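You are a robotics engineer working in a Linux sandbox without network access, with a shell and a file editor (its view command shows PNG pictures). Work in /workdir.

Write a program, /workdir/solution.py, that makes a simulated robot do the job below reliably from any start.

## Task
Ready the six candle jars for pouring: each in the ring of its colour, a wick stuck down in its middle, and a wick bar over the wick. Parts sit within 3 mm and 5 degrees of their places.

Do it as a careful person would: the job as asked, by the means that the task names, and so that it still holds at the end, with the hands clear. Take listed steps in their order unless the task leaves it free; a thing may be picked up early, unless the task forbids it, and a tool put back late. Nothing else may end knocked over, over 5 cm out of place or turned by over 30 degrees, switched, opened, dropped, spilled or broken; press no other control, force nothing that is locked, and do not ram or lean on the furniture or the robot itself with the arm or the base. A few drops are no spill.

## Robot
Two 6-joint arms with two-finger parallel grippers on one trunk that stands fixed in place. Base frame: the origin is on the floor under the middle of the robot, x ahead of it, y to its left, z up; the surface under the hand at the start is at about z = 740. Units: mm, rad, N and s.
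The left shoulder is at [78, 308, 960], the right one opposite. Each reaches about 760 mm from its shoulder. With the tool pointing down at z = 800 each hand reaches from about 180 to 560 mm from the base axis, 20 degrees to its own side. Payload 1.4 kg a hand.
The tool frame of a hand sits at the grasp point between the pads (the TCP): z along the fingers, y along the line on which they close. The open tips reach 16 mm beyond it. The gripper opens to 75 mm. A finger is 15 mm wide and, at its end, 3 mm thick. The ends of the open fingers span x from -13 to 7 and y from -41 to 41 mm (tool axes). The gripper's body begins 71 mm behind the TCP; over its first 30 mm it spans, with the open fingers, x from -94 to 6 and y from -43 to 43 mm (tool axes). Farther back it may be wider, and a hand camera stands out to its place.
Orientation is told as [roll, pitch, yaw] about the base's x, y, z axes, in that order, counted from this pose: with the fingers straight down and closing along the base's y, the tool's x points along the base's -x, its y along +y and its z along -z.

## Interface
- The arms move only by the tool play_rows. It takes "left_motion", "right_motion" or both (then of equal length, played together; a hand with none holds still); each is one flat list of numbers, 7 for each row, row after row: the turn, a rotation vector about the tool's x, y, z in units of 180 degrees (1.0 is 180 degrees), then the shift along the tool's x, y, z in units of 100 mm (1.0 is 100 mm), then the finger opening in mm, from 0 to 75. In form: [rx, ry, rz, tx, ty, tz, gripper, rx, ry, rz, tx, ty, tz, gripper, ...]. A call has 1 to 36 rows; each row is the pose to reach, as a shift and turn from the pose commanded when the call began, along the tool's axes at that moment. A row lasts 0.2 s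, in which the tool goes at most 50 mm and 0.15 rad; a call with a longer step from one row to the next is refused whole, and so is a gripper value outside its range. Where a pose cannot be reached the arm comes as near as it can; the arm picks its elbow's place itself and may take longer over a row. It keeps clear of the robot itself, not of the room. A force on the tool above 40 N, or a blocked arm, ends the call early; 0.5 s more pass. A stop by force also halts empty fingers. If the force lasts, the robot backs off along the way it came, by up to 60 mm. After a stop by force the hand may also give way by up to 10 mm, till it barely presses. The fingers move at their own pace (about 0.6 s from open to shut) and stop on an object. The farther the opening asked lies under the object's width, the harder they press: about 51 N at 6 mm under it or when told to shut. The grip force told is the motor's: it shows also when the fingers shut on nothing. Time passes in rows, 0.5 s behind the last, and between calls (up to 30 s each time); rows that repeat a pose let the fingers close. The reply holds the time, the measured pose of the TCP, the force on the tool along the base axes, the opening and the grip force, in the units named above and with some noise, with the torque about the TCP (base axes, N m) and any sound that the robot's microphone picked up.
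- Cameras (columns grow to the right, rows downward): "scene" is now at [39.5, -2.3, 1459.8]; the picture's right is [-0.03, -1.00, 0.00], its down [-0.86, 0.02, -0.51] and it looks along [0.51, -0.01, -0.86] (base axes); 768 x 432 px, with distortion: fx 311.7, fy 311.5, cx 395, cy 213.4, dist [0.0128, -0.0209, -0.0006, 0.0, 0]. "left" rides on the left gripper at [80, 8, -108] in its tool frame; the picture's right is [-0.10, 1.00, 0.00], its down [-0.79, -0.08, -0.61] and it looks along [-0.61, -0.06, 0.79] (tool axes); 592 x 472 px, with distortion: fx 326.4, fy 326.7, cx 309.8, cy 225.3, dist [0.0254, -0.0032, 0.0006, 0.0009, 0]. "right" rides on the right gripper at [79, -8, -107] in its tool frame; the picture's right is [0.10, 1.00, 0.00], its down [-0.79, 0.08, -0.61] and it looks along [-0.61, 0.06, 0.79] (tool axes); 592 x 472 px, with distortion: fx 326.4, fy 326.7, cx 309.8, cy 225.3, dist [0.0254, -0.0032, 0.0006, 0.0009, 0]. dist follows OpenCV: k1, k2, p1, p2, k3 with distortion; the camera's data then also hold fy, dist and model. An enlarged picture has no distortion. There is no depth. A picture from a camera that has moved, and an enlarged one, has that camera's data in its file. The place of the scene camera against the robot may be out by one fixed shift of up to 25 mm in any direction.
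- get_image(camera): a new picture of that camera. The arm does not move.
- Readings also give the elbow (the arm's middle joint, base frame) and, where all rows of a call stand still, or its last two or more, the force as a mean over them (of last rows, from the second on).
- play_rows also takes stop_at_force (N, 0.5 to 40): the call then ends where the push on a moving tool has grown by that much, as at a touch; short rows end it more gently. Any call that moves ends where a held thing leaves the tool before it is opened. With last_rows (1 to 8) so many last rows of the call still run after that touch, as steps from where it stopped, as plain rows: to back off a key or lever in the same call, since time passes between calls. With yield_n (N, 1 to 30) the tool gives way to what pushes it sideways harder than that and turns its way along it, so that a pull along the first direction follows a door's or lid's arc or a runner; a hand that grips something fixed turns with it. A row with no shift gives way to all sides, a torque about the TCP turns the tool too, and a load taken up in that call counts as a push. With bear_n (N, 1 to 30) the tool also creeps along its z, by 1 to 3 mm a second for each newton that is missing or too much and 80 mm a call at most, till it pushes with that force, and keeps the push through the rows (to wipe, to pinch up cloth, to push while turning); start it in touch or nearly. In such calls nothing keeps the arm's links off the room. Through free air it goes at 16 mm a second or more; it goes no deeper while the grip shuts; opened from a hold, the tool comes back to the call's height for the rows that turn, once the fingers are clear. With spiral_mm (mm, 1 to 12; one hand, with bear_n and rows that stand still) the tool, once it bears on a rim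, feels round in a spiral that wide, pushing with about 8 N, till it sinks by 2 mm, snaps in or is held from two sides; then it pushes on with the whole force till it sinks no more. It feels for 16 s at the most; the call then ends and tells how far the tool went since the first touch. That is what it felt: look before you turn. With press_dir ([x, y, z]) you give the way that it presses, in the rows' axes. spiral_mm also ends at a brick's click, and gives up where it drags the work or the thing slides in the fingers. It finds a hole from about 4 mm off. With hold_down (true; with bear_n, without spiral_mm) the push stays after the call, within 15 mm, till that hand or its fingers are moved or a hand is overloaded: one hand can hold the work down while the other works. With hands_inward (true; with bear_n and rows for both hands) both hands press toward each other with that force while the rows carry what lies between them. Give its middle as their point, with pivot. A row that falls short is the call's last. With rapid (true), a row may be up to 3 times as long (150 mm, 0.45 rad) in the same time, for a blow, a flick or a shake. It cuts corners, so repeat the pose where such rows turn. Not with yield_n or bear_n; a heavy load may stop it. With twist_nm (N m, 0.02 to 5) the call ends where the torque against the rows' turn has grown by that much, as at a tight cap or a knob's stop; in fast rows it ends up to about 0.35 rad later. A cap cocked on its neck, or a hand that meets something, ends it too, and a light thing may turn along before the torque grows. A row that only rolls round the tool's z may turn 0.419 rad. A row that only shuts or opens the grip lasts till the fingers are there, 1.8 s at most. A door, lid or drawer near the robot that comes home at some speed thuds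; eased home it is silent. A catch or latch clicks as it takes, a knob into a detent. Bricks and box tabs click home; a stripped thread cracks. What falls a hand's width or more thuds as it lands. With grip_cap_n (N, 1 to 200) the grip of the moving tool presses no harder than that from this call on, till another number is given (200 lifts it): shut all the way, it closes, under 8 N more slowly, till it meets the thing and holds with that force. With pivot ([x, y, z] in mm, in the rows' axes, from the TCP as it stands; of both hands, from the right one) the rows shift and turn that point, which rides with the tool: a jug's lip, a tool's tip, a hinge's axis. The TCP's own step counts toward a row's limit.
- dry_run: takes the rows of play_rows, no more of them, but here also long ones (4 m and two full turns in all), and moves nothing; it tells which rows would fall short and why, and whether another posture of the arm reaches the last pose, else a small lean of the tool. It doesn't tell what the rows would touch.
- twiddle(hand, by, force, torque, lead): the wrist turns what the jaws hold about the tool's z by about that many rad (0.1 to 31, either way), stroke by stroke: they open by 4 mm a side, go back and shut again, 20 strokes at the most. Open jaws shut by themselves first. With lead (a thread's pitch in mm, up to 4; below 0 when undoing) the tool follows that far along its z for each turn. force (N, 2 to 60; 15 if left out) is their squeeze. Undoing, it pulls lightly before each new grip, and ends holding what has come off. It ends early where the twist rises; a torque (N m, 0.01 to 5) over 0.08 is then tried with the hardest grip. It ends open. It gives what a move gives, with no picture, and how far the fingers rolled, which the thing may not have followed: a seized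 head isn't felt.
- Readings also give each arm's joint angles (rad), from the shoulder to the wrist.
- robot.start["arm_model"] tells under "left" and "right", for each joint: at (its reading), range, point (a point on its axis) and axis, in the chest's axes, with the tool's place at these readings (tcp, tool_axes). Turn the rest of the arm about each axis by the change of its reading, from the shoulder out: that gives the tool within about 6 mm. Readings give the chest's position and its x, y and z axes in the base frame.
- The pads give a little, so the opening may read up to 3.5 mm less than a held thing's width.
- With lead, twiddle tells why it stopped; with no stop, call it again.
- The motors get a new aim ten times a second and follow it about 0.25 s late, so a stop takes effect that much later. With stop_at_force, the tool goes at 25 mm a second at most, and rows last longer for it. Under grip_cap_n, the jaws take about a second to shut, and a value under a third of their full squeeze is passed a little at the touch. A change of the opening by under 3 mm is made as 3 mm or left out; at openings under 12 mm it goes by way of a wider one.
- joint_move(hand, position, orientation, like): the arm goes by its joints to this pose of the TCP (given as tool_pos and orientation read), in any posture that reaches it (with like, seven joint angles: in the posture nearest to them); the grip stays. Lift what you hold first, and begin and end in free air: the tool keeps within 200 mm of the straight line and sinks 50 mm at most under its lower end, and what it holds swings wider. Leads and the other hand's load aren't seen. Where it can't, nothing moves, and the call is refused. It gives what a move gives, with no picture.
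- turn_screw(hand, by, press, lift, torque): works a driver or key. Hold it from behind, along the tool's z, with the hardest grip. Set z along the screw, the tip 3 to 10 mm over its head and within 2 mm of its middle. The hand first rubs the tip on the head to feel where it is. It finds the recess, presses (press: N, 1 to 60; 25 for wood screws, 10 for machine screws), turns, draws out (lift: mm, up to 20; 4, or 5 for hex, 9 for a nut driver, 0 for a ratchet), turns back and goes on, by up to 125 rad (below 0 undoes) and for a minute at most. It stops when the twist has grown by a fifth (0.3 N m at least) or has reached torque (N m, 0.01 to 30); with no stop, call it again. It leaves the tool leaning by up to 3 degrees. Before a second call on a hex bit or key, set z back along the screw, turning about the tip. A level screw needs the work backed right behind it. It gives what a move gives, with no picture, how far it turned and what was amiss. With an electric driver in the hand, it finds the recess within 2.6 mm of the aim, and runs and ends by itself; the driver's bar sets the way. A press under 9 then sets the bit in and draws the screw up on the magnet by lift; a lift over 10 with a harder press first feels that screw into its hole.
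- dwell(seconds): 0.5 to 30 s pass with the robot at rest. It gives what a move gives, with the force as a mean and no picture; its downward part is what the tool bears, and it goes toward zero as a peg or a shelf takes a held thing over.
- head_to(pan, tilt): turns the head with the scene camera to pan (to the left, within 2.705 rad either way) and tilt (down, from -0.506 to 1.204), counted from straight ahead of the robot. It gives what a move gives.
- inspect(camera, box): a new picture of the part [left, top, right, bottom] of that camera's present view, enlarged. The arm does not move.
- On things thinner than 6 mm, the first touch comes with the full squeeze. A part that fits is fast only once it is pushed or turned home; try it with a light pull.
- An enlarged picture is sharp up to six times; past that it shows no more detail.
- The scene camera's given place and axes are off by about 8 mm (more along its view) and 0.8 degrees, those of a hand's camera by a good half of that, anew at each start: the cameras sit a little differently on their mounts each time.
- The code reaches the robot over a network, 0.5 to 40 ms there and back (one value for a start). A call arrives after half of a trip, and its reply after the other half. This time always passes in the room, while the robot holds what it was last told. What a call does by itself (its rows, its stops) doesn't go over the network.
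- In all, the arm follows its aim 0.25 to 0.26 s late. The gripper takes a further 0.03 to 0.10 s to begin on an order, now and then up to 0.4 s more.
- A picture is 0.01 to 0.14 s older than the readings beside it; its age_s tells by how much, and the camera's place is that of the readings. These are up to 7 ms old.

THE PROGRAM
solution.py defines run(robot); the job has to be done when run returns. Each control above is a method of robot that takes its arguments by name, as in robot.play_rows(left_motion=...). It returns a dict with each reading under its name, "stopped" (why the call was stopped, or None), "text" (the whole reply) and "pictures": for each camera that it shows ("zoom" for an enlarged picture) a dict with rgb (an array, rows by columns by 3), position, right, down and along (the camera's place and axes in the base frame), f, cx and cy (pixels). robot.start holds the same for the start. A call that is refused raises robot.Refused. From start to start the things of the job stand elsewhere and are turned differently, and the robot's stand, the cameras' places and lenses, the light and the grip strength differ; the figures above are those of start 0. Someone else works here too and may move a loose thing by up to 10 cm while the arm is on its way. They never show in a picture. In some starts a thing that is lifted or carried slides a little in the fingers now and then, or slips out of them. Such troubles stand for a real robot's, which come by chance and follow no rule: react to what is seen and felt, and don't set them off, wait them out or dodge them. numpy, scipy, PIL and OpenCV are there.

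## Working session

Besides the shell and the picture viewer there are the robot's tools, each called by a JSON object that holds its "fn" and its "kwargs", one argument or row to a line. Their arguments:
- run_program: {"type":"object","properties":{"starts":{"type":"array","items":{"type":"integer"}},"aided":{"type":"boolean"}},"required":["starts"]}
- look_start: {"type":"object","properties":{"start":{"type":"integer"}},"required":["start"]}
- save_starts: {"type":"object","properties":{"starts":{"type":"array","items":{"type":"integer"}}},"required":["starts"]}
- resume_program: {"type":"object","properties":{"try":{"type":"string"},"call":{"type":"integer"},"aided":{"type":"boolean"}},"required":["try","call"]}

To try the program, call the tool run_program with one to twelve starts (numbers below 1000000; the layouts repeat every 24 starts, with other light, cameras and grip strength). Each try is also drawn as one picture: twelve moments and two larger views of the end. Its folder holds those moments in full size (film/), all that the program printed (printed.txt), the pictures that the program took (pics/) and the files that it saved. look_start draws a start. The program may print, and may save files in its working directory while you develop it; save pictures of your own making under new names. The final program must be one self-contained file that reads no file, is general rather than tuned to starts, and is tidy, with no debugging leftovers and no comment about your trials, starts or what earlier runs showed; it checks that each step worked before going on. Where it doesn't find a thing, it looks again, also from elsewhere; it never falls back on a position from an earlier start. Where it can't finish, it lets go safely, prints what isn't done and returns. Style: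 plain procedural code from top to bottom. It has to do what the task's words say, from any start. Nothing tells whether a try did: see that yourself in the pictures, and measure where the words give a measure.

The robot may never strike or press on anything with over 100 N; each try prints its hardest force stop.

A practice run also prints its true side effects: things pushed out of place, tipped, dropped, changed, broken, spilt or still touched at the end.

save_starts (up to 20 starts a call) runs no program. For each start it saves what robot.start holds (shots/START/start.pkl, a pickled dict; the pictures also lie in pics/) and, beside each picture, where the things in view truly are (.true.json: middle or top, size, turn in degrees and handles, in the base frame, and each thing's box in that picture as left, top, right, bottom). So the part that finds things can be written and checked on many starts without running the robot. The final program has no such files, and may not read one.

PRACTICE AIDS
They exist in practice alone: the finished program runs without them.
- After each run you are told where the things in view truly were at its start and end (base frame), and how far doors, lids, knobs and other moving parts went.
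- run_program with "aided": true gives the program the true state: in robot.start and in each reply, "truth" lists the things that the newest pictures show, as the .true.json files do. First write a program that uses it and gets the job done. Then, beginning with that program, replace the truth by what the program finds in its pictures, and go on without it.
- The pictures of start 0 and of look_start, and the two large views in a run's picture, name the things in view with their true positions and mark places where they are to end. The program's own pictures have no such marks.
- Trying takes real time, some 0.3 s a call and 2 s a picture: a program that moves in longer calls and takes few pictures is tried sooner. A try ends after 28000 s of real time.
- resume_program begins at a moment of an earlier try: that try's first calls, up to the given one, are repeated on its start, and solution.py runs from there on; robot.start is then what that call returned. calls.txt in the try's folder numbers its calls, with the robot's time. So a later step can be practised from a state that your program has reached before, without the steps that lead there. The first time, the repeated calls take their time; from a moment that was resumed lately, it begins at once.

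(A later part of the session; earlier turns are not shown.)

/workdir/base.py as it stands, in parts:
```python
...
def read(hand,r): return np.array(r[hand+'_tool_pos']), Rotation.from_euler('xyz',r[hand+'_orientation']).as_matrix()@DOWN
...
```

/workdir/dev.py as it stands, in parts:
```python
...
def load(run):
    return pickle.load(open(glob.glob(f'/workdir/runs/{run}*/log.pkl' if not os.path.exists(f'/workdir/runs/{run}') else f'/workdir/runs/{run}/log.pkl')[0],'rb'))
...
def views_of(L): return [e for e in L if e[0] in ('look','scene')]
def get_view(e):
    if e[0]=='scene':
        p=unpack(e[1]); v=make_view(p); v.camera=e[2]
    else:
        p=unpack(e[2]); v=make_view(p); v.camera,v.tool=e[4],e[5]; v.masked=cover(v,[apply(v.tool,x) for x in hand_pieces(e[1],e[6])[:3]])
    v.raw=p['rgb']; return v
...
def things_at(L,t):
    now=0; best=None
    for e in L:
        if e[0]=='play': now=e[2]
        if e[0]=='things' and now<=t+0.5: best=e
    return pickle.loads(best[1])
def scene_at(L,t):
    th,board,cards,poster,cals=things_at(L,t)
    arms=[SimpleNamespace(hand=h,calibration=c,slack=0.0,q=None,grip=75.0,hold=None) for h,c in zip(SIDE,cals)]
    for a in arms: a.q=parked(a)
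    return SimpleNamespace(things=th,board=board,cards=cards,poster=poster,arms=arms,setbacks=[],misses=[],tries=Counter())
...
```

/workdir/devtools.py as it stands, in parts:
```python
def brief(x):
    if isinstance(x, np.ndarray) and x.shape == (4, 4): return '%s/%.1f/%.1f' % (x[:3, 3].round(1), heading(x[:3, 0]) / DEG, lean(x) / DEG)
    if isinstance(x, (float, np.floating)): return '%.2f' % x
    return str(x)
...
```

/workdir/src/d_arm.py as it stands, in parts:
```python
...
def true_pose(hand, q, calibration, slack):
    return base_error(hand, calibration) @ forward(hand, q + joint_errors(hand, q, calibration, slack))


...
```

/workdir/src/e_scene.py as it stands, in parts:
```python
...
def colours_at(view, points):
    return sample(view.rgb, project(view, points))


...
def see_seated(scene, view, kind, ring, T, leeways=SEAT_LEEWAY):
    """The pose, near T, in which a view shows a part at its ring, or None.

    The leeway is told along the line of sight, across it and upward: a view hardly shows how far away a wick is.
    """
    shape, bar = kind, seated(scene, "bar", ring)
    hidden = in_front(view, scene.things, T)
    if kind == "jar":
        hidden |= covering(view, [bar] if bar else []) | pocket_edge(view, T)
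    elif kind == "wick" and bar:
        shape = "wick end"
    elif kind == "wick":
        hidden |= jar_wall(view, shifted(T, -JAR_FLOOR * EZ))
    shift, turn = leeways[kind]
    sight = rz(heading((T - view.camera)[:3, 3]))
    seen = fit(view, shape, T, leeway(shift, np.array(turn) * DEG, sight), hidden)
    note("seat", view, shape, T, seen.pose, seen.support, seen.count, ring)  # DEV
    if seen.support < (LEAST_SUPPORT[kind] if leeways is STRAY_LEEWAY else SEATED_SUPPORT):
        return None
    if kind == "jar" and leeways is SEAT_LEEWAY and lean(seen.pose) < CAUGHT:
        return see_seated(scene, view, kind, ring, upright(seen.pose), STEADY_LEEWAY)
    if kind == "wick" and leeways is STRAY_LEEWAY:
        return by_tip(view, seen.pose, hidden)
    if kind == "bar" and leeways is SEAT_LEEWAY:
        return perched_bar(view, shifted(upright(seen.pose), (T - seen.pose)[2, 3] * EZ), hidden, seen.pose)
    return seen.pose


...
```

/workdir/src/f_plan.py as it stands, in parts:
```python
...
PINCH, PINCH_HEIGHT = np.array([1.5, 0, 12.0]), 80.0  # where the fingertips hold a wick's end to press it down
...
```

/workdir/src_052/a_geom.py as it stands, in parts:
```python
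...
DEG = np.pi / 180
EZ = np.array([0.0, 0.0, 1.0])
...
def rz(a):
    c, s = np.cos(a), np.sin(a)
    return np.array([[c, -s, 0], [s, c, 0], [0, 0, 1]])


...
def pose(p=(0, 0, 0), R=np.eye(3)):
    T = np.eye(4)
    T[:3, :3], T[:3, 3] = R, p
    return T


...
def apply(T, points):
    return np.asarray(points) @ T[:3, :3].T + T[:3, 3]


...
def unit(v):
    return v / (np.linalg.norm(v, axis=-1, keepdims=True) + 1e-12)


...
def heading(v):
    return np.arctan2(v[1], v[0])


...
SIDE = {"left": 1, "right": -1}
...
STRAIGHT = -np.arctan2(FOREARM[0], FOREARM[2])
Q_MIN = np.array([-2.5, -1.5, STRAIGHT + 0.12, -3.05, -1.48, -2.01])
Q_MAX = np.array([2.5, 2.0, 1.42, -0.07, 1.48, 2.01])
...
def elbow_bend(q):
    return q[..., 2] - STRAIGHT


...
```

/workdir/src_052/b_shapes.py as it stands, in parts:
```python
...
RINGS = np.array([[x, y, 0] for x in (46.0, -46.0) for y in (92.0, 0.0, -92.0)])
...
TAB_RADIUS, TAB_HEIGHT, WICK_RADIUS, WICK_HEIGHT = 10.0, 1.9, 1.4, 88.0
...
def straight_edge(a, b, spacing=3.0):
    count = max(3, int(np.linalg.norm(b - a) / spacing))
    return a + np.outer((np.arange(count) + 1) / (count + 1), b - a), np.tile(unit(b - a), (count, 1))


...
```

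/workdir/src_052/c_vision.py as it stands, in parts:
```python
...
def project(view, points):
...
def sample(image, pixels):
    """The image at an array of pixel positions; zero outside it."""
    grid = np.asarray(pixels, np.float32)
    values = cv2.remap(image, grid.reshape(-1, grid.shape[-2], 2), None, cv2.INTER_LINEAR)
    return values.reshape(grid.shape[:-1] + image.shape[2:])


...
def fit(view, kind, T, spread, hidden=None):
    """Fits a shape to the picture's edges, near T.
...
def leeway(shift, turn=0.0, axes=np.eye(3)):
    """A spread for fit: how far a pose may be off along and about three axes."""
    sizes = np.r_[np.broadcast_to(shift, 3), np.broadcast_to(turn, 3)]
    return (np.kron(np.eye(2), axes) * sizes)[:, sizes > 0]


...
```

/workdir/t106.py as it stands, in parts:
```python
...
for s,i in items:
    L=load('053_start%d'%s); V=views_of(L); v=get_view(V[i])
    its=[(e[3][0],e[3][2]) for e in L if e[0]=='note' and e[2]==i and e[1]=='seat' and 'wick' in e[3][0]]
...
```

```bash
cd /workdir && cat > t107.py <<'E'
from dev import *
np.set_printoptions(precision=1,suppress=True,linewidth=220)
L=load('053_start55'); t=0
for e in L:
    if e[0]=='play':
        t=e[2]
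        if 1635<t<1775: print('%.1f'%t,e[1][0],'bend cmd %.1f at %.1f'%(elbow_bend(e[3])/DEG,elbow_bend(e[4])/DEG),(e[4]/DEG).round(0),e[5],(e[7] or '')[:20])
    if e[0]=='note' and 1635<t<1775 and e[1] in('pick','MOVE','grip'): print('   ',e[1],e[2],*[brief(x) for x in e[3]])
for e in L:
    if e[0]=='start truth': print([(x['name'],x['centre'],x.get('yaw')) for x in e[1] if 'bar' in x['name'] or 'board' in x['name']])
print(scene_at(L,1630).board[:3,3])
print(Q_MIN/DEG,Q_MAX/DEG,STRAIGHT/DEG)
E
python3 t107.py; grep -n "def elbow_bend" -A6 src/a_geom.py; grep -n "def within_limits" -A6 src/a_geom.py
```

```text
1642.2 r bend cmd 18.8 at 19.2 [ -2.  73. -57. -37.  37.  61.] [-16.3   1.9   0.8] 
    pick 307 bar [ 644.  -247.5  740. ]/67.1/0.0 [ 658.  -247.7  740.3]/67.3/0.0 1.00
1650.0 r bend cmd 13.5 at 17.1 [ -2.  77. -59. -36.  37.  61.] [14.4 -1.4 -0.7] stopped in row 18 (r
1651.8 r bend cmd 17.1 at 16.8 [ -2.  76. -59. -37.  37.  61.] [ 9.8 -1.   2.5] 
1655.8 r bend cmd 11.6 at 16.8 [ -2.  77. -59. -32.  37.  61.] [ 3.5 -0.7  0.9] stopped in row 18 (r
1664.5 r bend cmd 60.4 at 59.3 [-11.   1. -17. -12.  10.  17.] [ 3.3 -0.3  3.7] 
1666.0 r bend cmd 76.5 at 76.3 [-14. -22.   0.  -9.  -0.  -0.] [1.5 0.3 2.3] 
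    MOVE None bar [ 643.7 -248.   740. ]/67.0/0.0 4 right 19.34 [ 642.1 -251.7  759.5]/-113.0/140.0 [ 464.1 -116.1  827.5]/-90.4/140.0
1681.5 r bend cmd 19.3 at 20.2 [ -2.  72. -56. -38.  37.  61.] [-8.4  0.6  1.4] 
    pick 312 bar [ 643.7 -248.   740. ]/67.0/0.0 [ 655.8 -247.9  740.3]/67.4/0.0 1.00
1690.2 r bend cmd 14.9 at 15.9 [ -2.  78. -60. -40.  37.  61.] [-4.4  0.2  2.8] 
1691.8 r bend cmd 15.4 at 18.2 [ -2.  78. -58. -43.  38.  61.] [15.2 -1.8  0.3] stopped in row 4 (ri
1693.5 r bend cmd 18.2 at 17.8 [ -2.  78. -58. -43.  38.  61.] [ 9.7 -1.6 -0.5] 
1697.2 r bend cmd 14.5 at 17.1 [ -2.  78. -59. -40.  38.  61.] [14.9 -0.9 -2.5] stopped in row 16 (r
1705.8 r bend cmd 74.7 at 74.9 [-14. -20.  -1. -10.   1.   2.] [2.1 1.5 1.8] 
1706.7 r bend cmd 76.5 at 75.9 [-14. -22.  -0.  -9.   0.   0.] [ 1.2 -0.2  1.9] 
    MOVE None bar [ 641.6 -247.   740. ]/66.7/0.0 4 right 16.67 [ 640.  -250.6  759.5]/-113.3/140.0 [ 464.1 -116.1  827.5]/-90.4/140.0
1721.0 r bend cmd 22.7 at 23.0 [ -2.  71. -53. -40.  37.  60.] [-14.2   0.9   1.1] 
    pick 317 bar [ 641.6 -247.   740. ]/66.7/0.0 [ 651.6 -246.5  740.5]/67.0/0.0 1.00
1729.2 r bend cmd 13.3 at 17.1 [ -2.  79. -59. -39.  37.  61.] [14.7 -1.7 -3.1] stopped in row 20 (r
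1731.1 r bend cmd 17.1 at 17.5 [ -2.  78. -59. -42.  37.  61.] [-8.2  1.5 -0.3] 
1733.2 r bend cmd 14.0 at 18.0 [ -2.  76. -58. -42.  37.  61.] [14.6 -1.4 -3. ] stopped in row 9 (ri
1741.7 r bend cmd 74.7 at 74.1 [-14. -19.  -2.  -9.   2.   3.] [2.8 1.6 4.1] 
1742.7 r bend cmd 76.5 at 76.2 [-15. -23.  -0.  -8.   1.   1.] [1.4 0.2 2.4] 
    MOVE None bar [ 639.8 -246.3  740. ]/65.5/0.0 4 right 20.51 [ 638.1 -250.   759.5]/-114.5/140.0 [ 464.1 -116.1  827.5]/-90.4/140.0
1755.5 r bend cmd 27.1 at 27.0 [ -2.  69. -49. -43.  36.  59.] [-3.   0.3  1. ] 
    pick 322 bar [ 639.8 -246.3  740. ]/65.5/0.0 [ 647.1 -246.2  740.2]/66.0/0.0 0.99
1761.2 r bend cmd 23.0 at 22.8 [ -1.  75. -53. -45.  37.  59.] [-9.4  0.2  0.8] 
1762.3 r bend cmd 23.0 at 21.9 [ -1.  76. -54. -44.  37.  59.] [12.1 -2.1  2.5] 
1763.5 r bend cmd 23.0 at 22.3 [ -1.  76. -54. -45.  37.  59.] [10.4 -0.5  1.4] 
    grip None bar [10.  -0.  17.4] 16.30
1767.0 r bend cmd 16.3 at 17.9 [ -2.  73. -58. -38.  37.  59.] [-9.2  0.4 -1.9] 
[('wick bar', [655.0, -245.0, 747.0], 67.0), ('wick bar', [623.0, -328.0, 747.0], 3.0), ('wick bar', [621.0, -405.0, 747.0], -14.0), ('wick bar', [715.0, -415.0, 747.0], 22.0), ('wick bar', [548.0, -536.0, 747.0], -85.0)]
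[ 510.1 -112.5  760. ]
[-143.2  -85.9  -69.4 -174.8  -84.8 -115.2] [143.2 114.6  81.4  -4.   84.8 115.2] -76.23921488820876
146:def elbow_bend(q):
147-    return q[..., 2] - STRAIGHT
148-
149-
150-def within_limits(q, margin=0.0):
151-    return bool(np.all(q > Q_MIN + margin) and np.all(q < Q_MAX - margin))
152-
150:def within_limits(q, margin=0.0):
151-    return bool(np.all(q > Q_MIN + margin) and np.all(q < Q_MAX - margin))
152-
153-
154-def tool_axes(yaw, tilt, roll=0.0):
155-    """Fingers tilted from straight down toward the heading yaw, the camera on the low side."""
156-    return rz(yaw) @ rx(roll) @ ry(-tilt) @ DOWN
```

```bash
cd /workdir && cat > t108.py <<'E'
from dev import *
import sys
rows=[]
def ridge(view,T,low):
    points,_=straight_edge(low*EZ,(WICK_HEIGHT-2)*EZ,1.5); points=apply(T,points)
    across=2.0*WICK_RADIUS*unit(np.cross(T[:3,2],T[:3,3]-view.camera[:3,3]))
    left,centre,right=(colours_at(view,points+side*across) for side in(-1,0,1))
    shown=sample(view.masked,project(view,points))==0
    return np.mean(((centre-left)*(centre-right)).sum(1)[shown]>view.noise**2) if shown.any() else 0
for s in range(48,60):
    L=load('053_start%d'%s); V=views_of(L); jar={}; cache=(None,None); bond=False
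    for e in L:
        if e[0]=='start truth': break
        if e[0]!='note' or e[1]!='seat' or V[e[2]][0]!='look': continue
        shape,T,P,sup,cnt,ring=e[3]
        if shape=='jar': jar[e[2],ring]=P; continue
        if 'wick' not in shape or (e[2],ring) not in jar: continue
        if cache[0]!=e[2]: cache=(e[2],get_view(V[e[2]]))
        v=cache[1]; J=jar[e[2],ring]; tr=V[e[2]][7] or []
        js=[t for t in tr if t['name'].endswith('jar')]; ws=[t for t in tr if t['name'].endswith('wick')]
        st=things_at(L,1e9)[1]; bt=[t for t in (next(x for x in L if x[0]=='start truth')[1]) if 'board' in t['name']][0]
        at=J[:3,3]-st[:3,3]+np.r_[bt['centre'][:2],760]+30*EZ
        if not js or not ws: continue
        j=min(js,key=lambda t:np.linalg.norm(t['centre']-at)); w=min(ws,key=lambda t:np.linalg.norm(t['centre']-at))
        if np.linalg.norm(j['centre']-at)>15 or np.linalg.norm(w['centre']-at)>40: continue
        S=rz(heading((P-v.camera)[:3,3]))
        err=((P[:3,3]-J[:3,3])-np.subtract(w['centre'],j['centre']))@S
        e2=fit(v,'wick end',T,leeway((0,2,0),0,S)); err2=((e2.pose[:3,3]-J[:3,3])-np.subtract(w['centre'],j['centre']))@S
        rows.append((s,e[2],shape=='wick end',sup,err[1],ridge(v,P,66),e2.support,err2[1],ridge(v,e2.pose,66),w['tilt'],err[0]))
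R=np.array(rows,float); pickle.dump(R,open('rows108.pkl','wb'))
E
time python3 t108.py; cat > t109.py <<'E'
import pickle,numpy as np
np.set_printoptions(precision=2,suppress=True,linewidth=200)
R=pickle.load(open('rows108.pkl','rb')); print(len(R))
for end in (0,1):
    r=R[R[:,2]==end]; good=np.abs(r[:,4])<1.6
    print('end',end,len(r),'bad',(~good).sum(),'support pct',np.percentile(r[good,3],[0,1,5,25,50]),'ridge',np.percentile(r[good,5],[0,1,5,25,50]),'end support',np.percentile(r[good,6],[0,1,5,25,50]), 'sd',r[good,4].std(), r[good,7].std())
    print(r[~good]); print('low'); print(r[good&((r[:,3]<0.5)|(r[:,5]<0.4))])
E
python3 t109.py
```

```text
Traceback (most recent call last):
  File "/workdir/t108.py", line 21, in <module>
    st=things_at(L,1e9)[1]; bt=[t for t in (next(x for x in L if x[0]=='start truth')[1]) if 'board' in t['name']][0]
                               ~~~~~~~~~~~~~~~~~~~~~~~~~~~~~~~~~~~~~~~~~~~~~~~~~~~~~~~~~~~~~~~~~~~~~~~~~~~~~~~~~~~^^^
IndexError: list index out of range

real	0m0.743s
user	0m0.843s
sys	0m0.092s
Traceback (most recent call last):
  File "/workdir/t109.py", line 3, in <module>
    R=pickle.load(open('rows108.pkl','rb')); print(len(R))
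                  ~~~~^^^^^^^^^^^^^^^^^^^^
FileNotFoundError: [Errno 2] No such file or directory: 'rows108.pkl'
```

```bash
cd /workdir && python3 - <<'E'
import re
s=open('t108.py').read()
s=s.replace("""        st=things_at(L,1e9)[1]; bt=[t for t in (next(x for x in L if x[0]=='start truth')[1]) if 'board' in t['name']][0]
        at=J[:3,3]-st[:3,3]+np.r_[bt['centre'][:2],760]+30*EZ
""","        at=J[:3,3]+30*EZ\n").replace(">15 or",">42 or").replace("w=min(ws,key=lambda t:np.linalg.norm(t['centre']-at))","w=min(ws,key=lambda t:np.linalg.norm(np.subtract(t['centre'],j['centre'])))").replace("np.linalg.norm(w['centre']-at)>40","np.linalg.norm(np.subtract(w['centre'],j['centre']))>40")
open('t108.py','w').write(s)
E
time python3 t108.py; python3 t109.py
```

```text
606
end 0 345 bad 0 support pct [0.31 0.47 0.63 0.72 0.79] ridge [0.15 0.65 0.85 1.   1.  ] end support [0.54 0.59 0.65 0.77 0.85] sd 0.39640809503703983 0.41768343652823464
[]
low
[[ 48.   106.     0.     0.44   0.58   1.     0.62   0.58   1.     0.     1.07]
 [ 51.   122.     0.     0.37   0.23   0.92   0.88   0.19   0.92   0.     0.24]
 [ 55.   102.     0.     0.31  -0.43   0.92   0.77  -0.46   0.92   0.    -0.91]
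 [ 55.   323.     0.     0.37   1.19   0.15   0.73   0.14   0.77   0.    -0.73]]
end 1 261 bad 3 support pct [0.31 0.39 0.46 0.62 0.73] ridge [0.   0.08 0.23 0.62 0.77] end support [0.27 0.38 0.46 0.62 0.73] sd 0.41207466702693546 0.41169200271520634
[[ 49.   259.     1.     0.31   5.68   0.77   0.35   5.74   0.77  11.     0.7 ]
 [ 49.   259.     1.     0.42  -6.6    1.     0.35   4.99   0.92  11.   -10.3 ]
 [ 52.   275.     1.     0.27  -4.96   0.08   0.38   0.06   0.69   0.     2.08]]
low
[[ 48.   232.     1.     0.31  -0.42   0.54   0.27  -0.44   0.54   0.     0.9 ]
 [ 48.   232.     1.     0.35  -0.44   0.62   0.46  -0.42   0.54   0.     1.13]
 [ 48.   252.     1.     0.54  -0.14   0.38   0.54  -0.15   0.38   0.    -0.27]
 [ 48.   253.     1.     0.46  -0.44   0.08   0.5   -0.43   0.08   0.     0.12]
 [ 48.   274.     1.     0.73  -0.6    0.31   0.73  -0.6    0.31   0.    -0.39]
 [ 49.   237.     1.     0.81   0.67   0.31   0.77   0.65   0.31   0.     0.11]
 [ 49.   321.     1.     0.46   0.37   0.62   0.38   0.34   0.62   0.     0.99]
 [ 49.   322.     1.     0.77  -0.33   0.23   0.77  -0.34   0.23   0.     0.53]
 [ 49.   345.     1.     0.81   0.1    0.15   0.77   0.1    0.15   0.    -0.55]
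 [ 49.   374.     1.     0.42  -0.23   0.85   0.5   -0.24   0.85   0.     0.81]
 [ 49.   374.     1.     0.42  -0.26   0.77   0.58  -0.27   0.77   0.     3.6 ]
 [ 49.   410.     1.     0.65   0.19   0.31   0.65   0.18   0.31   0.     0.31]
 [ 50.   237.     1.     0.81  -0.32   0.08   0.77  -0.32   0.08   0.    -0.38]
 [ 50.   254.     1.     0.62  -0.05   0.15   0.65  -0.04   0.15   0.    -0.45]
 [ 50.   266.     1.     0.85  -0.46   0.23   0.85  -0.45   0.23   0.     0.29]
 [ 50.   287.     1.     0.35  -0.8    0.62   0.38  -0.71   0.62   0.     0.11]
 [ 50.   287.     1.     0.46  -0.82   0.69   0.38  -0.74   0.62   0.     0.52]
 [ 51.   199.     1.     0.81  -0.4    0.     0.73  -0.4    0.08   0.    -0.12]
 [ 51.   249.     1.     0.42   0.41   0.38   0.42   0.41   0.38   0.     0.95]
 [ 51.   249.     1.     0.46   0.41   0.38   0.46   0.42   0.38   0.     1.64]
 [ 52.   212.     1.     0.69  -0.77   0.38   0.73  -0.74   0.38   0.     0.55]
 [ 52.   245.     1.     0.46   0.58   0.46   0.5    0.58   0.46   0.     1.15]
 [ 52.   275.     1.     0.42  -0.     0.62   0.46   0.     0.62   0.     1.11]
 [ 53.   193.     1.     0.73   0.66   0.15   0.77   0.63   0.15   0.     1.13]
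 [ 53.   214.     1.     0.69  -0.4    0.23   0.69  -0.4    0.23   0.     0.37]
 [ 53.   244.     1.     0.73  -0.25   0.08   0.73  -0.26   0.08   0.     0.48]
 [ 53.   278.     1.     0.73  -0.25   0.38   0.73  -0.26   0.38   0.     0.01]
 [ 54.   191.     1.     0.85  -0.02   0.23   0.85  -0.01   0.31   0.     0.21]
 [ 54.   207.     1.     0.77  -0.16   0.31   0.77  -0.16   0.31   0.     0.18]
 [ 54.   295.     1.     0.46  -0.11   0.62   0.46  -0.1    0.62   0.    -0.17]
 [ 54.   308.     1.     0.46  -0.38   0.62   0.5   -0.38   0.62   0.     0.4 ]
 [ 54.   326.     1.     0.77   0.06   0.15   0.77   0.04   0.15   0.     0.75]
 [ 55.   194.     1.     0.77   0.52   0.23   0.77   0.51   0.23   0.     0.48]
 [ 55.   207.     1.     0.69  -0.     0.08   0.65  -0.     0.08   0.     0.25]
 [ 55.   340.     1.     0.77   0.23   0.23   0.77   0.23   0.23   0.     0.96]
 [ 55.   357.     1.     0.73   0.59   0.38   0.73   0.58   0.31   0.    -0.33]
 [ 56.   191.     1.     0.73  -0.17   0.08   0.73  -0.16   0.08   0.     0.53]
 [ 56.   208.     1.     0.77  -0.01   0.08   0.77  -0.02   0.08   0.     0.55]
 [ 56.   234.     1.     0.69   0.28   0.08   0.65   0.27   0.08   0.    -0.34]
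 [ 57.   255.     1.     0.46   0.4    0.85   0.46   0.39   0.85   0.     0.53]
 [ 57.   268.     1.     0.5   -0.41   0.23   0.46  -0.42   0.23   0.    -0.46]
 [ 57.   285.     1.     0.46  -0.49   0.77   0.46  -0.47   0.77   0.    -0.03]
 [ 58.   224.     1.     0.69  -0.14   0.23   0.69  -0.14   0.23   0.    -0.16]
 [ 58.   262.     1.     0.81   0.25   0.31   0.77   0.25   0.31   0.    -0.23]
 [ 59.   266.     1.     0.65   0.05   0.31   0.62   0.06   0.31   0.     0.85]]
real	0m35.336s
user	0m34.311s
sys	0m1.129s
```

```bash
cd /workdir && cat > t110.py <<'E'
import dev
from dev import *
R=pickle.load(open('rows108.pkl','rb')); out=[]
for s in range(48,60):
    L=load('053_start%d'%s); V=views_of(L); ids=set(R[(R[:,0]==s)&(R[:,2]==1)][:,1].astype(int)); done=set()
    for e in L:
        if e[0]=='note' and e[1]=='seat' and e[2] in ids and e[3][0]=='wick end' and e[2] not in done:
            done.add(e[2]); v=get_view(V[e[2]]); T=e[3][1]; S=rz(heading((T-v.camera)[:3,3])); row=[np.linalg.norm(apply(T,77*EZ)-v.camera[:3,3])]
            for r in (1.4,1.25,1.1,0.95):
                dev.WICK_RADIUS=r; row.append(fit(v,'wick end',T,leeway((0,2,0),0,S)).support)
            out.append(row)
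out=np.array(out); print(np.percentile(out,[0,1,3,10,25,50],axis=0))
E
python3 t110.py
```

```text
[[136.51   0.31   0.35   0.15   0.19]
 [137.75   0.42   0.41   0.31   0.27]
 [139.8    0.46   0.42   0.37   0.31]
 [143.02   0.54   0.54   0.42   0.35]
 [150.36   0.62   0.62   0.5    0.42]
 [156.13   0.73   0.73   0.62   0.5 ]]
```

```bash
cd /workdir && cat > t111.py <<'E'
from dev import *
np.set_printoptions(precision=1,suppress=True,linewidth=220,sign=' ',floatmode='fixed')
for run in sorted(glob.glob('runs/055_*')):
    L=load(run[5:]); P=[e for e in L if e[0] in('play','note') and (e[0]=='play' or e[1] in('TRIAL','PRESSED','RESULT'))]
    cals=[dict(zip(SIDE,pickle.loads(e[1])[4])) for e in L if e[0]=='things'][-1]; var=None
    for i,e in enumerate(P):
        if e[0]=='note' and e[1]=='TRIAL': var=e[3][1]
        if e[0]=='play' and e[7] and var=='E':
            print(run[5:],var,e[7][:140])
            for p in P[i-2:i+3]:
                if p[0]=='play': print('    %.1f'%p[2],'bend %.0f'%(elbow_bend(p[4])/DEG),'at',apply(true_pose(p[1],p[4],cals[p[1]],0),PINCH),'lead',((p[3]-p[4])*1e3).round().astype(int),'F',p[5],'w',p[6])
print()
for run in sorted(glob.glob('runs/055_*')):
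    L=load(run[5:]); print(run[5:],[(e[3][1]['var'],int(e[3][1]['bend']),int(e[3][1]['tilt']+.5),round(e[3][1]['force'],1),int(e[3][1]['felt']),e[3][1]['rel'].round(1).tolist()) for e in L if e[0]=='note' and e[1]=='PRESSED' and e[3][1]['var']=='E'])
E
python3 t111.py
```

```text
055_start1 E stopped in row 1 (left hand): the force on the tool passed its limit at 40 N (the readings are from after the stop); the commanded pose is n
    875.8 bend 46 at [ 560.9   79.7  837.1] lead [-2  0  4 -2 -2 -1] F [ 0.7 -1.6  0.1] w 1.0
    878.1 bend 46 at [ 556.6   79.3  830.7] lead [  1 106  68 122  -3   3] F [-0.2  0.2 15.9] w 1.0
    880.0 bend 46 at [ 556.9   78.9  828.5] lead [-1 -3  0 -1  2  1] F [ 0.0 -0.6  1.9] w 18.2
    882.3 bend 42 at [ 560.8   81.9  865.7] lead [ -5 -16 -16   9   6   4] F [-1.0  0.9 -2.7] w 18.2
    885.3 bend 40 at [ 559.8   80.2  870.6] lead [  2  16  -6 -17  -6  -2] F [-8.9  3.6 -1.0] w 18.2
055_start19 E stopped in row 1 (right hand): the force on the tool passed its limit at 40 N (the readings are from after the stop); the commanded pose is 
    543.3 bend 48 at [471.6 -86.7 836.5] lead [ 0  4  1 -2 -1  2] F [ 1.4  0.8 -0.1] w 1.2
    545.7 bend 48 at [471.2 -87.3 832.3] lead [  0  94  52 -16  -7   2] F [  1.6   1.2  17.4] w 1.2
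    547.6 bend 48 at [468.3 -87.9 826.4] lead [ -1 -11   2  -7  -3   0] F [ 2.6  1.7  1.8] w 18.3
    549.9 bend 42 at [473.1 -86.2 866.7] lead [  0 -23   0   3  -1   5] F [-1.2  0.2 -1.3] w 18.3
    552.9 bend 44 at [471.2 -88.7 868.4] lead [ -4  23 -10   3  -3  -5] F [-9.1 -4.6  0.2] w 18.3
055_start56 E stopped in row 1 (right hand): the force on the tool passed its limit at 40 N (the readings are from after the stop); the commanded pose is 
    901.2 bend 47 at [557.7 -16.8 842.4] lead [-1  0 -1 -3  0  0] F [ 1.5  0.5  1.1] w 1.5
    903.5 bend 47 at [554.6 -18.4 836.0] lead [  0  91  57 145  -8   3] F [  1.1   0.2  12.2] w 1.5
    905.5 bend 48 at [552.4 -20.6 832.3] lead [  0  -3 -14  -2   2   1] F [ 0.7  0.7  1.3] w 18.5
    907.9 bend 44 at [557.1 -18.4 866.4] lead [  1 -16 -13   9  -1  -6] F [-5.6 -4.1 -2.5] w 18.5
    912.6 bend 76 at [ 263.5 -372.6 1107.7] lead [ 9 -7  2 15 -9 -7] F [ 1.7  0.5  4.0] w 18.5
055_start60 E stopped in row 7 (left hand): the held thing left the tool; the commanded pose is now the measured one
    279.8 bend 45 at [ 553.1   93.6  784.6] lead [ 1 19 -5  8 -2 -1] F [-2.8  0.4  1.3] w 54.5
    281.8 bend 43 at [ 550.9   94.1  810.1] lead [  1 -23 -20   4  -9  -3] F [ 3.7 -0.8 -3.7] w 54.5
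    284.4 bend 57 at [ 508.6  109.5  872.2] lead [  7 -51  26  14  -7  -4] F [ 0.7  0.5  0.8] w 0.0
055_start61 E stopped in row 1 (right hand): the force on the tool passed its limit at 40 N (the readings are from after the stop); the commanded pose is 
    597.7 bend 60 at [473.2 -12.8 839.6] lead [ 2  1  1 -4 -2 -1] F [-3.0 -1.5 -0.6] w 1.2
    600.0 bend 60 at [471.8 -15.3 835.8] lead [  1 101  60  91 -21   2] F [  2.4   1.2  17.2] w 1.2
    602.0 bend 60 at [469.3 -15.4 830.2] lead [  1  -4 -17   9  -9   1] F [ 0.0  1.2  0.9] w 18.3
    604.4 bend 56 at [473.9 -12.3 868.7] lead [  4 -20   2  -1  -8  -8] F [ 4.5  3.5 -0.7] w 18.3
    608.8 bend 76 at [ 264.8 -369.4 1115.8] lead [-1 -8  6 13 -4  0] F [ 1.8  1.4  3.0] w 18.3
055_start62 E stopped in row 1 (right hand): the force on the tool passed its limit at 40 N (the readings are from after the stop); the commanded pose is 
    527.7 bend 41 at [478.9 -76.0 839.8] lead [ 0 -1  0 -1 -1  0] F [ 2.5  1.7  1.0] w 1.2
    530.0 bend 41 at [478.7 -76.1 836.6] lead [ -1  91  50 -39 -17   2] F [-1.7 -0.7 15.8] w 1.2
    531.9 bend 41 at [476.8 -76.2 828.4] lead [ -1 -21   2  -3  -4   0] F [ 1.1 -0.1  0.9] w 18.1
    534.2 bend 35 at [480.3 -75.7 865.8] lead [  3 -24  -1   0   1   9] F [-5.5 -3.9 -3.1] w 18.1
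    537.3 bend 38 at [479.2 -76.0 868.0] lead [-4 19 -5  1 -5 -5] F [-8.9 -3.8 -0.6] w 18.1

055_start1 [('E', 45, 25, np.float64(14.4), 15, [-0.2, 0.9, 0.4]), ('E', 46, 25, np.float64(14.8), 14, [-0.4, 1.0, -1.7]), ('E', 45, 25, np.float64(14.8), 16, [-0.8, 0.6, -1.9]), ('E', 44, 25, np.float64(14.6), 13, [0.9, 1.0, 1.0])]
055_start19 [('E', 46, 5, 15.0, 14, [-1.1, 0.1, 1.7]), ('E', 46, 5, 15.0, 15, [1.4, 0.8, 0.2]), ('E', 47, 5, 15.0, 15, [-2.2, 0.2, -6.2]), ('E', 46, 5, 15.0, 17, [-1.8, 0.3, 2.1])]
055_start2 [('E', 51, 25, 15.0, 15, [-3.8, 0.1, -8.4]), ('E', 51, 25, 15.0, 16, [-2.4, 0.4, -9.0]), ('E', 51, 25, 15.0, 16, [-2.1, 0.2, -7.3])]
055_start3 [('E', 33, 5, 15.0, 15, [-1.9, -1.3, -0.6]), ('E', 77, 25, 15.0, 17, [-6.9, -0.3, -6.7]), ('E', 25, 5, 15.0, 16, [-4.5, -3.7, -10.4])]
055_start5 [('E', 48, 25, 15.0, 15, [-5.2, 0.3, -7.3]), ('E', 48, 25, 15.0, 17, [0.4, -0.6, 0.1]), ('E', 49, 25, 15.0, 17, [-4.4, -0.2, -6.3]), ('E', 48, 25, 15.0, 14, [1.2, -0.0, 0.7])]
055_start56 [('E', 48, 33, np.float64(12.1), 13, [-2.3, -0.4, 0.4]), ('E', 48, 33, np.float64(12.0), 12, [-2.1, -0.0, -3.2]), ('E', 46, 33, np.float64(12.3), 11, [-2.6, -0.3, -1.4]), ('E', 45, 40, np.float64(13.4), 15, [-0.1, -0.6, -6.4])]
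055_start58 [('E', 50, 33, np.float64(13.8), 14, [-0.5, -1.4, 0.5]), ('E', 50, 33, np.float64(13.7), 14, [1.5, -0.3, -0.1])]
055_start60 [('E', 57, 33, np.float64(14.5), 14, [-2.7, -0.0, -5.8])]
055_start61 [('E', 60, 25, 15.0, 16, [-3.6, 0.6, -4.6]), ('E', 60, 25, 15.0, 15, [-2.4, 0.5, -3.4]), ('E', 56, 25, 15.0, 16, [-3.5, -1.1, -7.5]), ('E', 60, 25, 15.0, 16, [-4.6, 0.3, -7.0])]
055_start62 [('E', 43, 5, 15.0, 16, [-2.3, -0.0, -1.3]), ('E', 43, 5, 15.0, 16, [-3.0, -1.2, -9.3]), ('E', 40, 5, 15.0, 15, [-3.7, -0.7, -7.7]), ('E', 43, 5, 15.0, 16, [-3.8, -0.5, -0.5])]
```

```bash
cd /workdir && cat runs/055_start62/printed.txt | tail -5; grep -i -n "stop" runs/055_start62/calls.txt | head; python3 - <<'E'
import pickle
L=pickle.load(open('/workdir/runs/055_start62/log.pkl','rb'))
for e in L:
    if e[0]=='play' and e[7]: print(e[8]['text'][:900]); break
E
```

```text
5  E+! H+ H+ E+ E+ H+ H+ E+!
time_s: 531.9
left_tool_pos: [263.0, 351.8, 1123.7]
left_orientation: [0.001, -0.546, 0.246]
left_wrist_force: [-1.2, -0.6, -0.3]
left_wrist_torque: [0.01, 0.01, 0.03]
left_width: 68.1
left_grasp_force: 0.1
left_joint angles: [-0.248, -0.394, 0.0, 1.578, 1.414, 1.571, -0.002]
left_elbow: [-19.0, 279.9, 1204.3]
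right_tool_pos: [474.5, -99.8, 840.0]
right_orientation: [0.016, -0.06, 0.178]
right_wrist_force: [1.1, -0.1, 0.9]
right_wrist_torque: [0.01, 0.02, 0.0]
right_width: 18.1
right_grasp_force: 0.1
right_joint angles: [0.426, 0.967, 0.0, 0.953, 1.161, 1.569, 0.248]
right_elbow: [276.1, -201.9, 1110.1]
right joints allow a turn about the tool's z of: [1.745, -2.269]
chest position: [0.0, 0.0, 960.0]
chest axes: [[1.0, 0.0, 0.0], [0.0, 1.0, 0.0], [0.0, 0.0, 1.0]]
head pan, tilt: [0.002, 0.977]
stops so far: 1, the hardest at 40 N
stopped in row 1 (right hand): the force on the tool passe
```

```bash
cd /workdir && cat > t112.py <<'E'
from dev import *
rows=[]
def rel(e,at):
    tr=e[7] or []; js=[t for t in tr if t['name'].endswith('jar')]; ws=[t for t in tr if t['name'].endswith('wick')]
    if not js or not ws: return None
    j=min(js,key=lambda t:np.linalg.norm(t['centre']-at)); w=min(ws,key=lambda t:np.linalg.norm(np.subtract(t['centre'],j['centre'])))
    if np.linalg.norm(j['centre']-at)>45: return None
    return np.subtract(w['centre'],j['centre']).astype(float)
for run in sorted(glob.glob('runs/055_*')):
    L=load(run[5:]); board=things_at(L,1e9)[1]
    for i,e in enumerate(L):
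        if e[0]=='note' and e[1]=='PRESSED':
            d=e[3][1]; at=apply(board,RINGS[e[3][0]])+22*EZ
            before=[x for x in L[:i] if x[0]=='look'][-2]; after=next((x for x in L[i:] if x[0]=='look'),None)
            if after is None: continue
            a,b=rel(before,at),rel(after,at)
            if a is None or b is None: continue
            H=rz(d['yaw']*DEG); rows.append(np.r_[d['drift'][:2],((b-a)@H)[:2],d['var']=='E'])
R=np.array(rows); print(len(R)); print(R[np.argsort(R[:,0])][::3])
for k in (0,1): print(np.polyfit(R[:,k],R[:,2+k],1), np.std(R[:,2+k]))
E
python3 t112.py
```

```text
64
[[-3.06  0.59  0.    0.    0.  ]
 [-1.68 -0.26  0.    0.    0.  ]
 [-1.15 -0.16 -0.47  0.88  0.  ]
 [-0.81 -0.33 -2.5  -2.6   0.  ]
 [-0.22  0.24 -0.46 -0.89  1.  ]
 [-0.1   0.76  3.78  3.84  0.  ]
 [ 0.06  0.09  0.43 -1.35  0.  ]
 [ 0.28 -0.38  0.    0.    0.  ]
 [ 0.36  0.62 -0.87  0.49  0.  ]
 [ 0.43  0.47  0.    0.    0.  ]
 [ 0.46  0.07 -0.47  1.34  0.  ]
 [ 0.49  0.03  0.21 -0.98  0.  ]
 [ 0.53  0.15 -0.46 -0.89  1.  ]
 [ 0.64  0.38  0.    0.    1.  ]
 [ 0.7  -0.06 -0.96 -0.27  0.  ]
 [ 0.72  0.04  0.    0.    0.  ]
 [ 0.73  0.24  0.92  0.39  0.  ]
 [ 0.81  0.49  0.41 -0.91  1.  ]
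 [ 1.11  1.04  0.98  0.22  1.  ]
 [ 1.2   0.49  0.41 -0.91  0.  ]
 [ 1.65  0.22 -0.21 -0.98  1.  ]
 [ 3.7  -0.22  1.72 -1.43  1.  ]]
[ 0.41 -0.32] 1.0150929789713814
[ 0.67 -0.18] 1.0169758061285288
```

```bash
cd /workdir && cat > t113.py <<'E'
import pickle,glob,os,collections
tot=collections.Counter(); 
for run in sorted(glob.glob('runs/0[1-5]*')):
    f=run+'/log.pkl'
    if not os.path.exists(f): continue
    try: L=pickle.load(open(f,'rb'))
    except Exception: continue
    kind=None; t=0; n=0
    for e in L:
        if e[0]=='play': t=e[2]
        if e[0]=='note' and e[1]=='grip': kind=e[3][0]; tot[str(kind)[:5]]+=1; tg=t
        if e[0]=='play' and e[7] and 'left the tool' in e[7]: print(run[5:],int(t),kind,'%.0f s after grip'%(t-tg) if kind else '',e[6])
print(tot)
E
time python3 t113.py
```

```text
022_start20 241 jar 3 s after grip 0.0
022_start9 135 jar 3 s after grip 0.0
022_start9 228 jar 3 s after grip 0.0
048_start3 300 jar 2 s after grip 1.5
048_start4 1050 jar 2 s after grip 0.0
049_start20 461 jar 2 s after grip 0.0
049_start4 360 jar 4 s after grip 0.0
051_start4 130 jar 2 s after grip 0.0
052_start2 212 jar 5 s after grip 0.0
053_start49 1331 bar 211 s after grip 0.0
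055_start2 698 jar 4 s after grip 0.0
055_start60 284 jar 5 s after grip 0.0
Counter({'jar': 976, 'wick': 502, 'bar': 413})
real	0m9.561s
user	0m6.538s
sys	0m2.200s
```

```bash
cd /workdir && awk '$1>1040 && $1<1400' runs/053_start55/notes.txt | grep -v -E " (seat|measure|perch|board|held) " | cut -c1-200 | sed 's/np.float64//g'
```

```text
1050.6 pick #216 bar [ 537.8 -481.3  740. ]/93.5/0.0 [ 540.6 -486.1  740.8]/93.4/0.0 0.99
1055.1 reached  [ 2.13 -1.08  2.81]
1056.3 grip  bar [ 2.28 -0.   21.77] 16.30
1072.0 aimed  1.08 [0.72 0.31 6.94]
1073.4 sunk  [ 0.61 -0.15 -0.09] 0.97
1075.7 SETBACK  the bar does not go over the wick
1090.5 aimed  0.28 [2.65 2.84 6.6 ]
1091.6 sunk  [-1.49 -0.36 -2.05] 0.85
1097.9 SURVEY  [0, 0, 4] 154 s
1113.8 at wick  [ 0.58  0.   -0.21] 0.05
1124.5 PRESSED  2 {'force': (12.635211940278406), 'f0': (-0.4), 'felt': (13.5), 'f1': (7.0), 'drift': array([-0.  , -0.13,  0.  ]), 'back': array([-0.36, -0.06,
1125.8 CHECK  wick 2 0.60 0.00
1132.0 CHECK  wick 2 0.73 0.00
1132.0 SIDE  2 [-1.48  1.14] [-2.06  1.04] [-2.  1.]
1137.4 SURVEY  [0, 0, 4] 159 s
1152.8 at wick  [-0.15 -0.38 -0.84] -0.25
1154.7 at wick  [0.7  0.22 0.3 ] -0.07
1161.9 aimed  0.23 [1.21 0.38 2.87]
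1163.1 sunk  [ 0.15  0.35 -0.6 ] 0.21
1163.1 CENTRED  2 [-1.87  1.14  0.  ] [ 0.15  0.35 -0.6 ]
1168.6 at wick  [1.46 0.9  3.01] 0.11
1172.4 at wick  [3.37 1.23 4.48] 0.29
1176.8 at wick  [2.21 1.08 5.23] 0.05
1182.4 at wick  [2.54 1.21 2.76] 0.06
1185.4 at wick  [3.46 2.11 3.83] 0.42
1188.2 at wick  [3.53 0.99 2.64] 0.07
1198.7 PRESSED  2 {'force': (12.778241403515585), 'f0': (0.9), 'felt': (14.9), 'f1': (6.5), 'drift': array([-2.29, -0.96,  0.  ]), 'back': array([-2.3 , -0.89, 
1209.6 at wick  [1.82 0.13 1.03] -0.25
1211.4 at wick  [1.28 0.11 0.97] -0.13
1221.9 PRESSED  2 {'force': (12.729350822020438), 'f0': (-0.2), 'felt': (13.9), 'f1': (9.4), 'drift': array([-0.3 , -0.14,  0.  ]), 'back': array([-0.67, -0.35,
1223.2 CHECK  wick 2 0.84 0.00
1229.1 CHECK  wick 2 0.99 0.00
1229.1 SIDE  2 [-2.67  0.34] [-3.13  0.36] [-3.  0.]
1234.1 SURVEY  [0, 0, 4] 166 s
1250.9 at wick  [ 1.69 -0.85  0.74] 0.21
1253.9 at wick  [ 0.95 -0.59  0.98] 0.04
1257.4 at wick  [-0.06 -0.77  1.18] -0.11
1261.2 at wick  [ 0.73 -0.28  0.95] 0.10
1267.0 aimed  0.46 [0.72 0.36 1.68]
1268.0 sunk  [-0.43  0.19 -1.01] 0.32
1268.0 CENTRED  2 [-2.97  0.54  0.  ] [-0.43  0.19 -1.01]
1275.8 at wick  [ 1.38 -0.72  3.26] 0.02
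1282.5 at wick  [ 2.49 -0.66  2.85] -0.03
1286.9 at wick  [ 2.06 -0.5   0.93] -0.02
1297.5 PRESSED  2 {'force': (12.683210405935522), 'f0': (-0.7), 'felt': (13.7), 'f1': (9.2), 'drift': array([-0.86,  0.27,  0.  ]), 'back': array([-0.68,  0.14,
1302.8 at wick  [ 2.01 -0.23  2.06] -0.02
1312.9 PRESSED  2 {'force': (12.569792969561636), 'f0': (-0.4), 'felt': (14.6), 'f1': (7.7), 'drift': array([-0.92,  0.85,  0.  ]), 'back': array([-0.95,  1.15,
1319.4 at wick  [ 2.12 -0.58  3.58] -0.03
1324.8 at wick  [ 0.78 -0.38  0.07] 0.18
1334.9 PRESSED  2 {'force': (12.922890137934338), 'f0': (-0.3), 'felt': (13.5), 'f1': (8.3), 'drift': array([-0.79, -0.94,  0.  ]), 'back': array([-0.79, -0.55,
1342.2 at wick  [ 1.85 -0.34  6.04] -0.12
1344.4 at wick  [ 1.3  -0.25  1.4 ] -0.01
1354.5 PRESSED  2 {'force': (12.782643539521269), 'f0': (1.0), 'felt': (12.4), 'f1': (7.7), 'drift': array([-0.18,  0.17,  0.  ]), 'back': array([-0.1 ,  0.39, 
1355.8 CHECK  wick 2 1.03 0.00
1361.4 CHECK  wick 2 0.99 0.00
1361.4 SIDE  2 [-3.19 -0.92] [-3.07 -0.86] [-3. -1.]
1366.2 SURVEY  [0, 0, 4] 173 s
1366.2 MOVE  wick [ 552.7 -205.4  758. ]/89.6/0.0 2 right 1.75 [ 552.7 -205.4  828. ]/-169.1/165.0 [ 555.4 -204.8  828. ]/-169.1/165.0
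1379.6 reached  [1.8  0.26 3.75]
1381.7 grip  wick [18.27  0.   66.3 ] 1.40
1397.0 aimed  0.62 [3.17 0.97 8.84]
1398.3 sunk  [-0.8   1.13  0.03] 0.72
```

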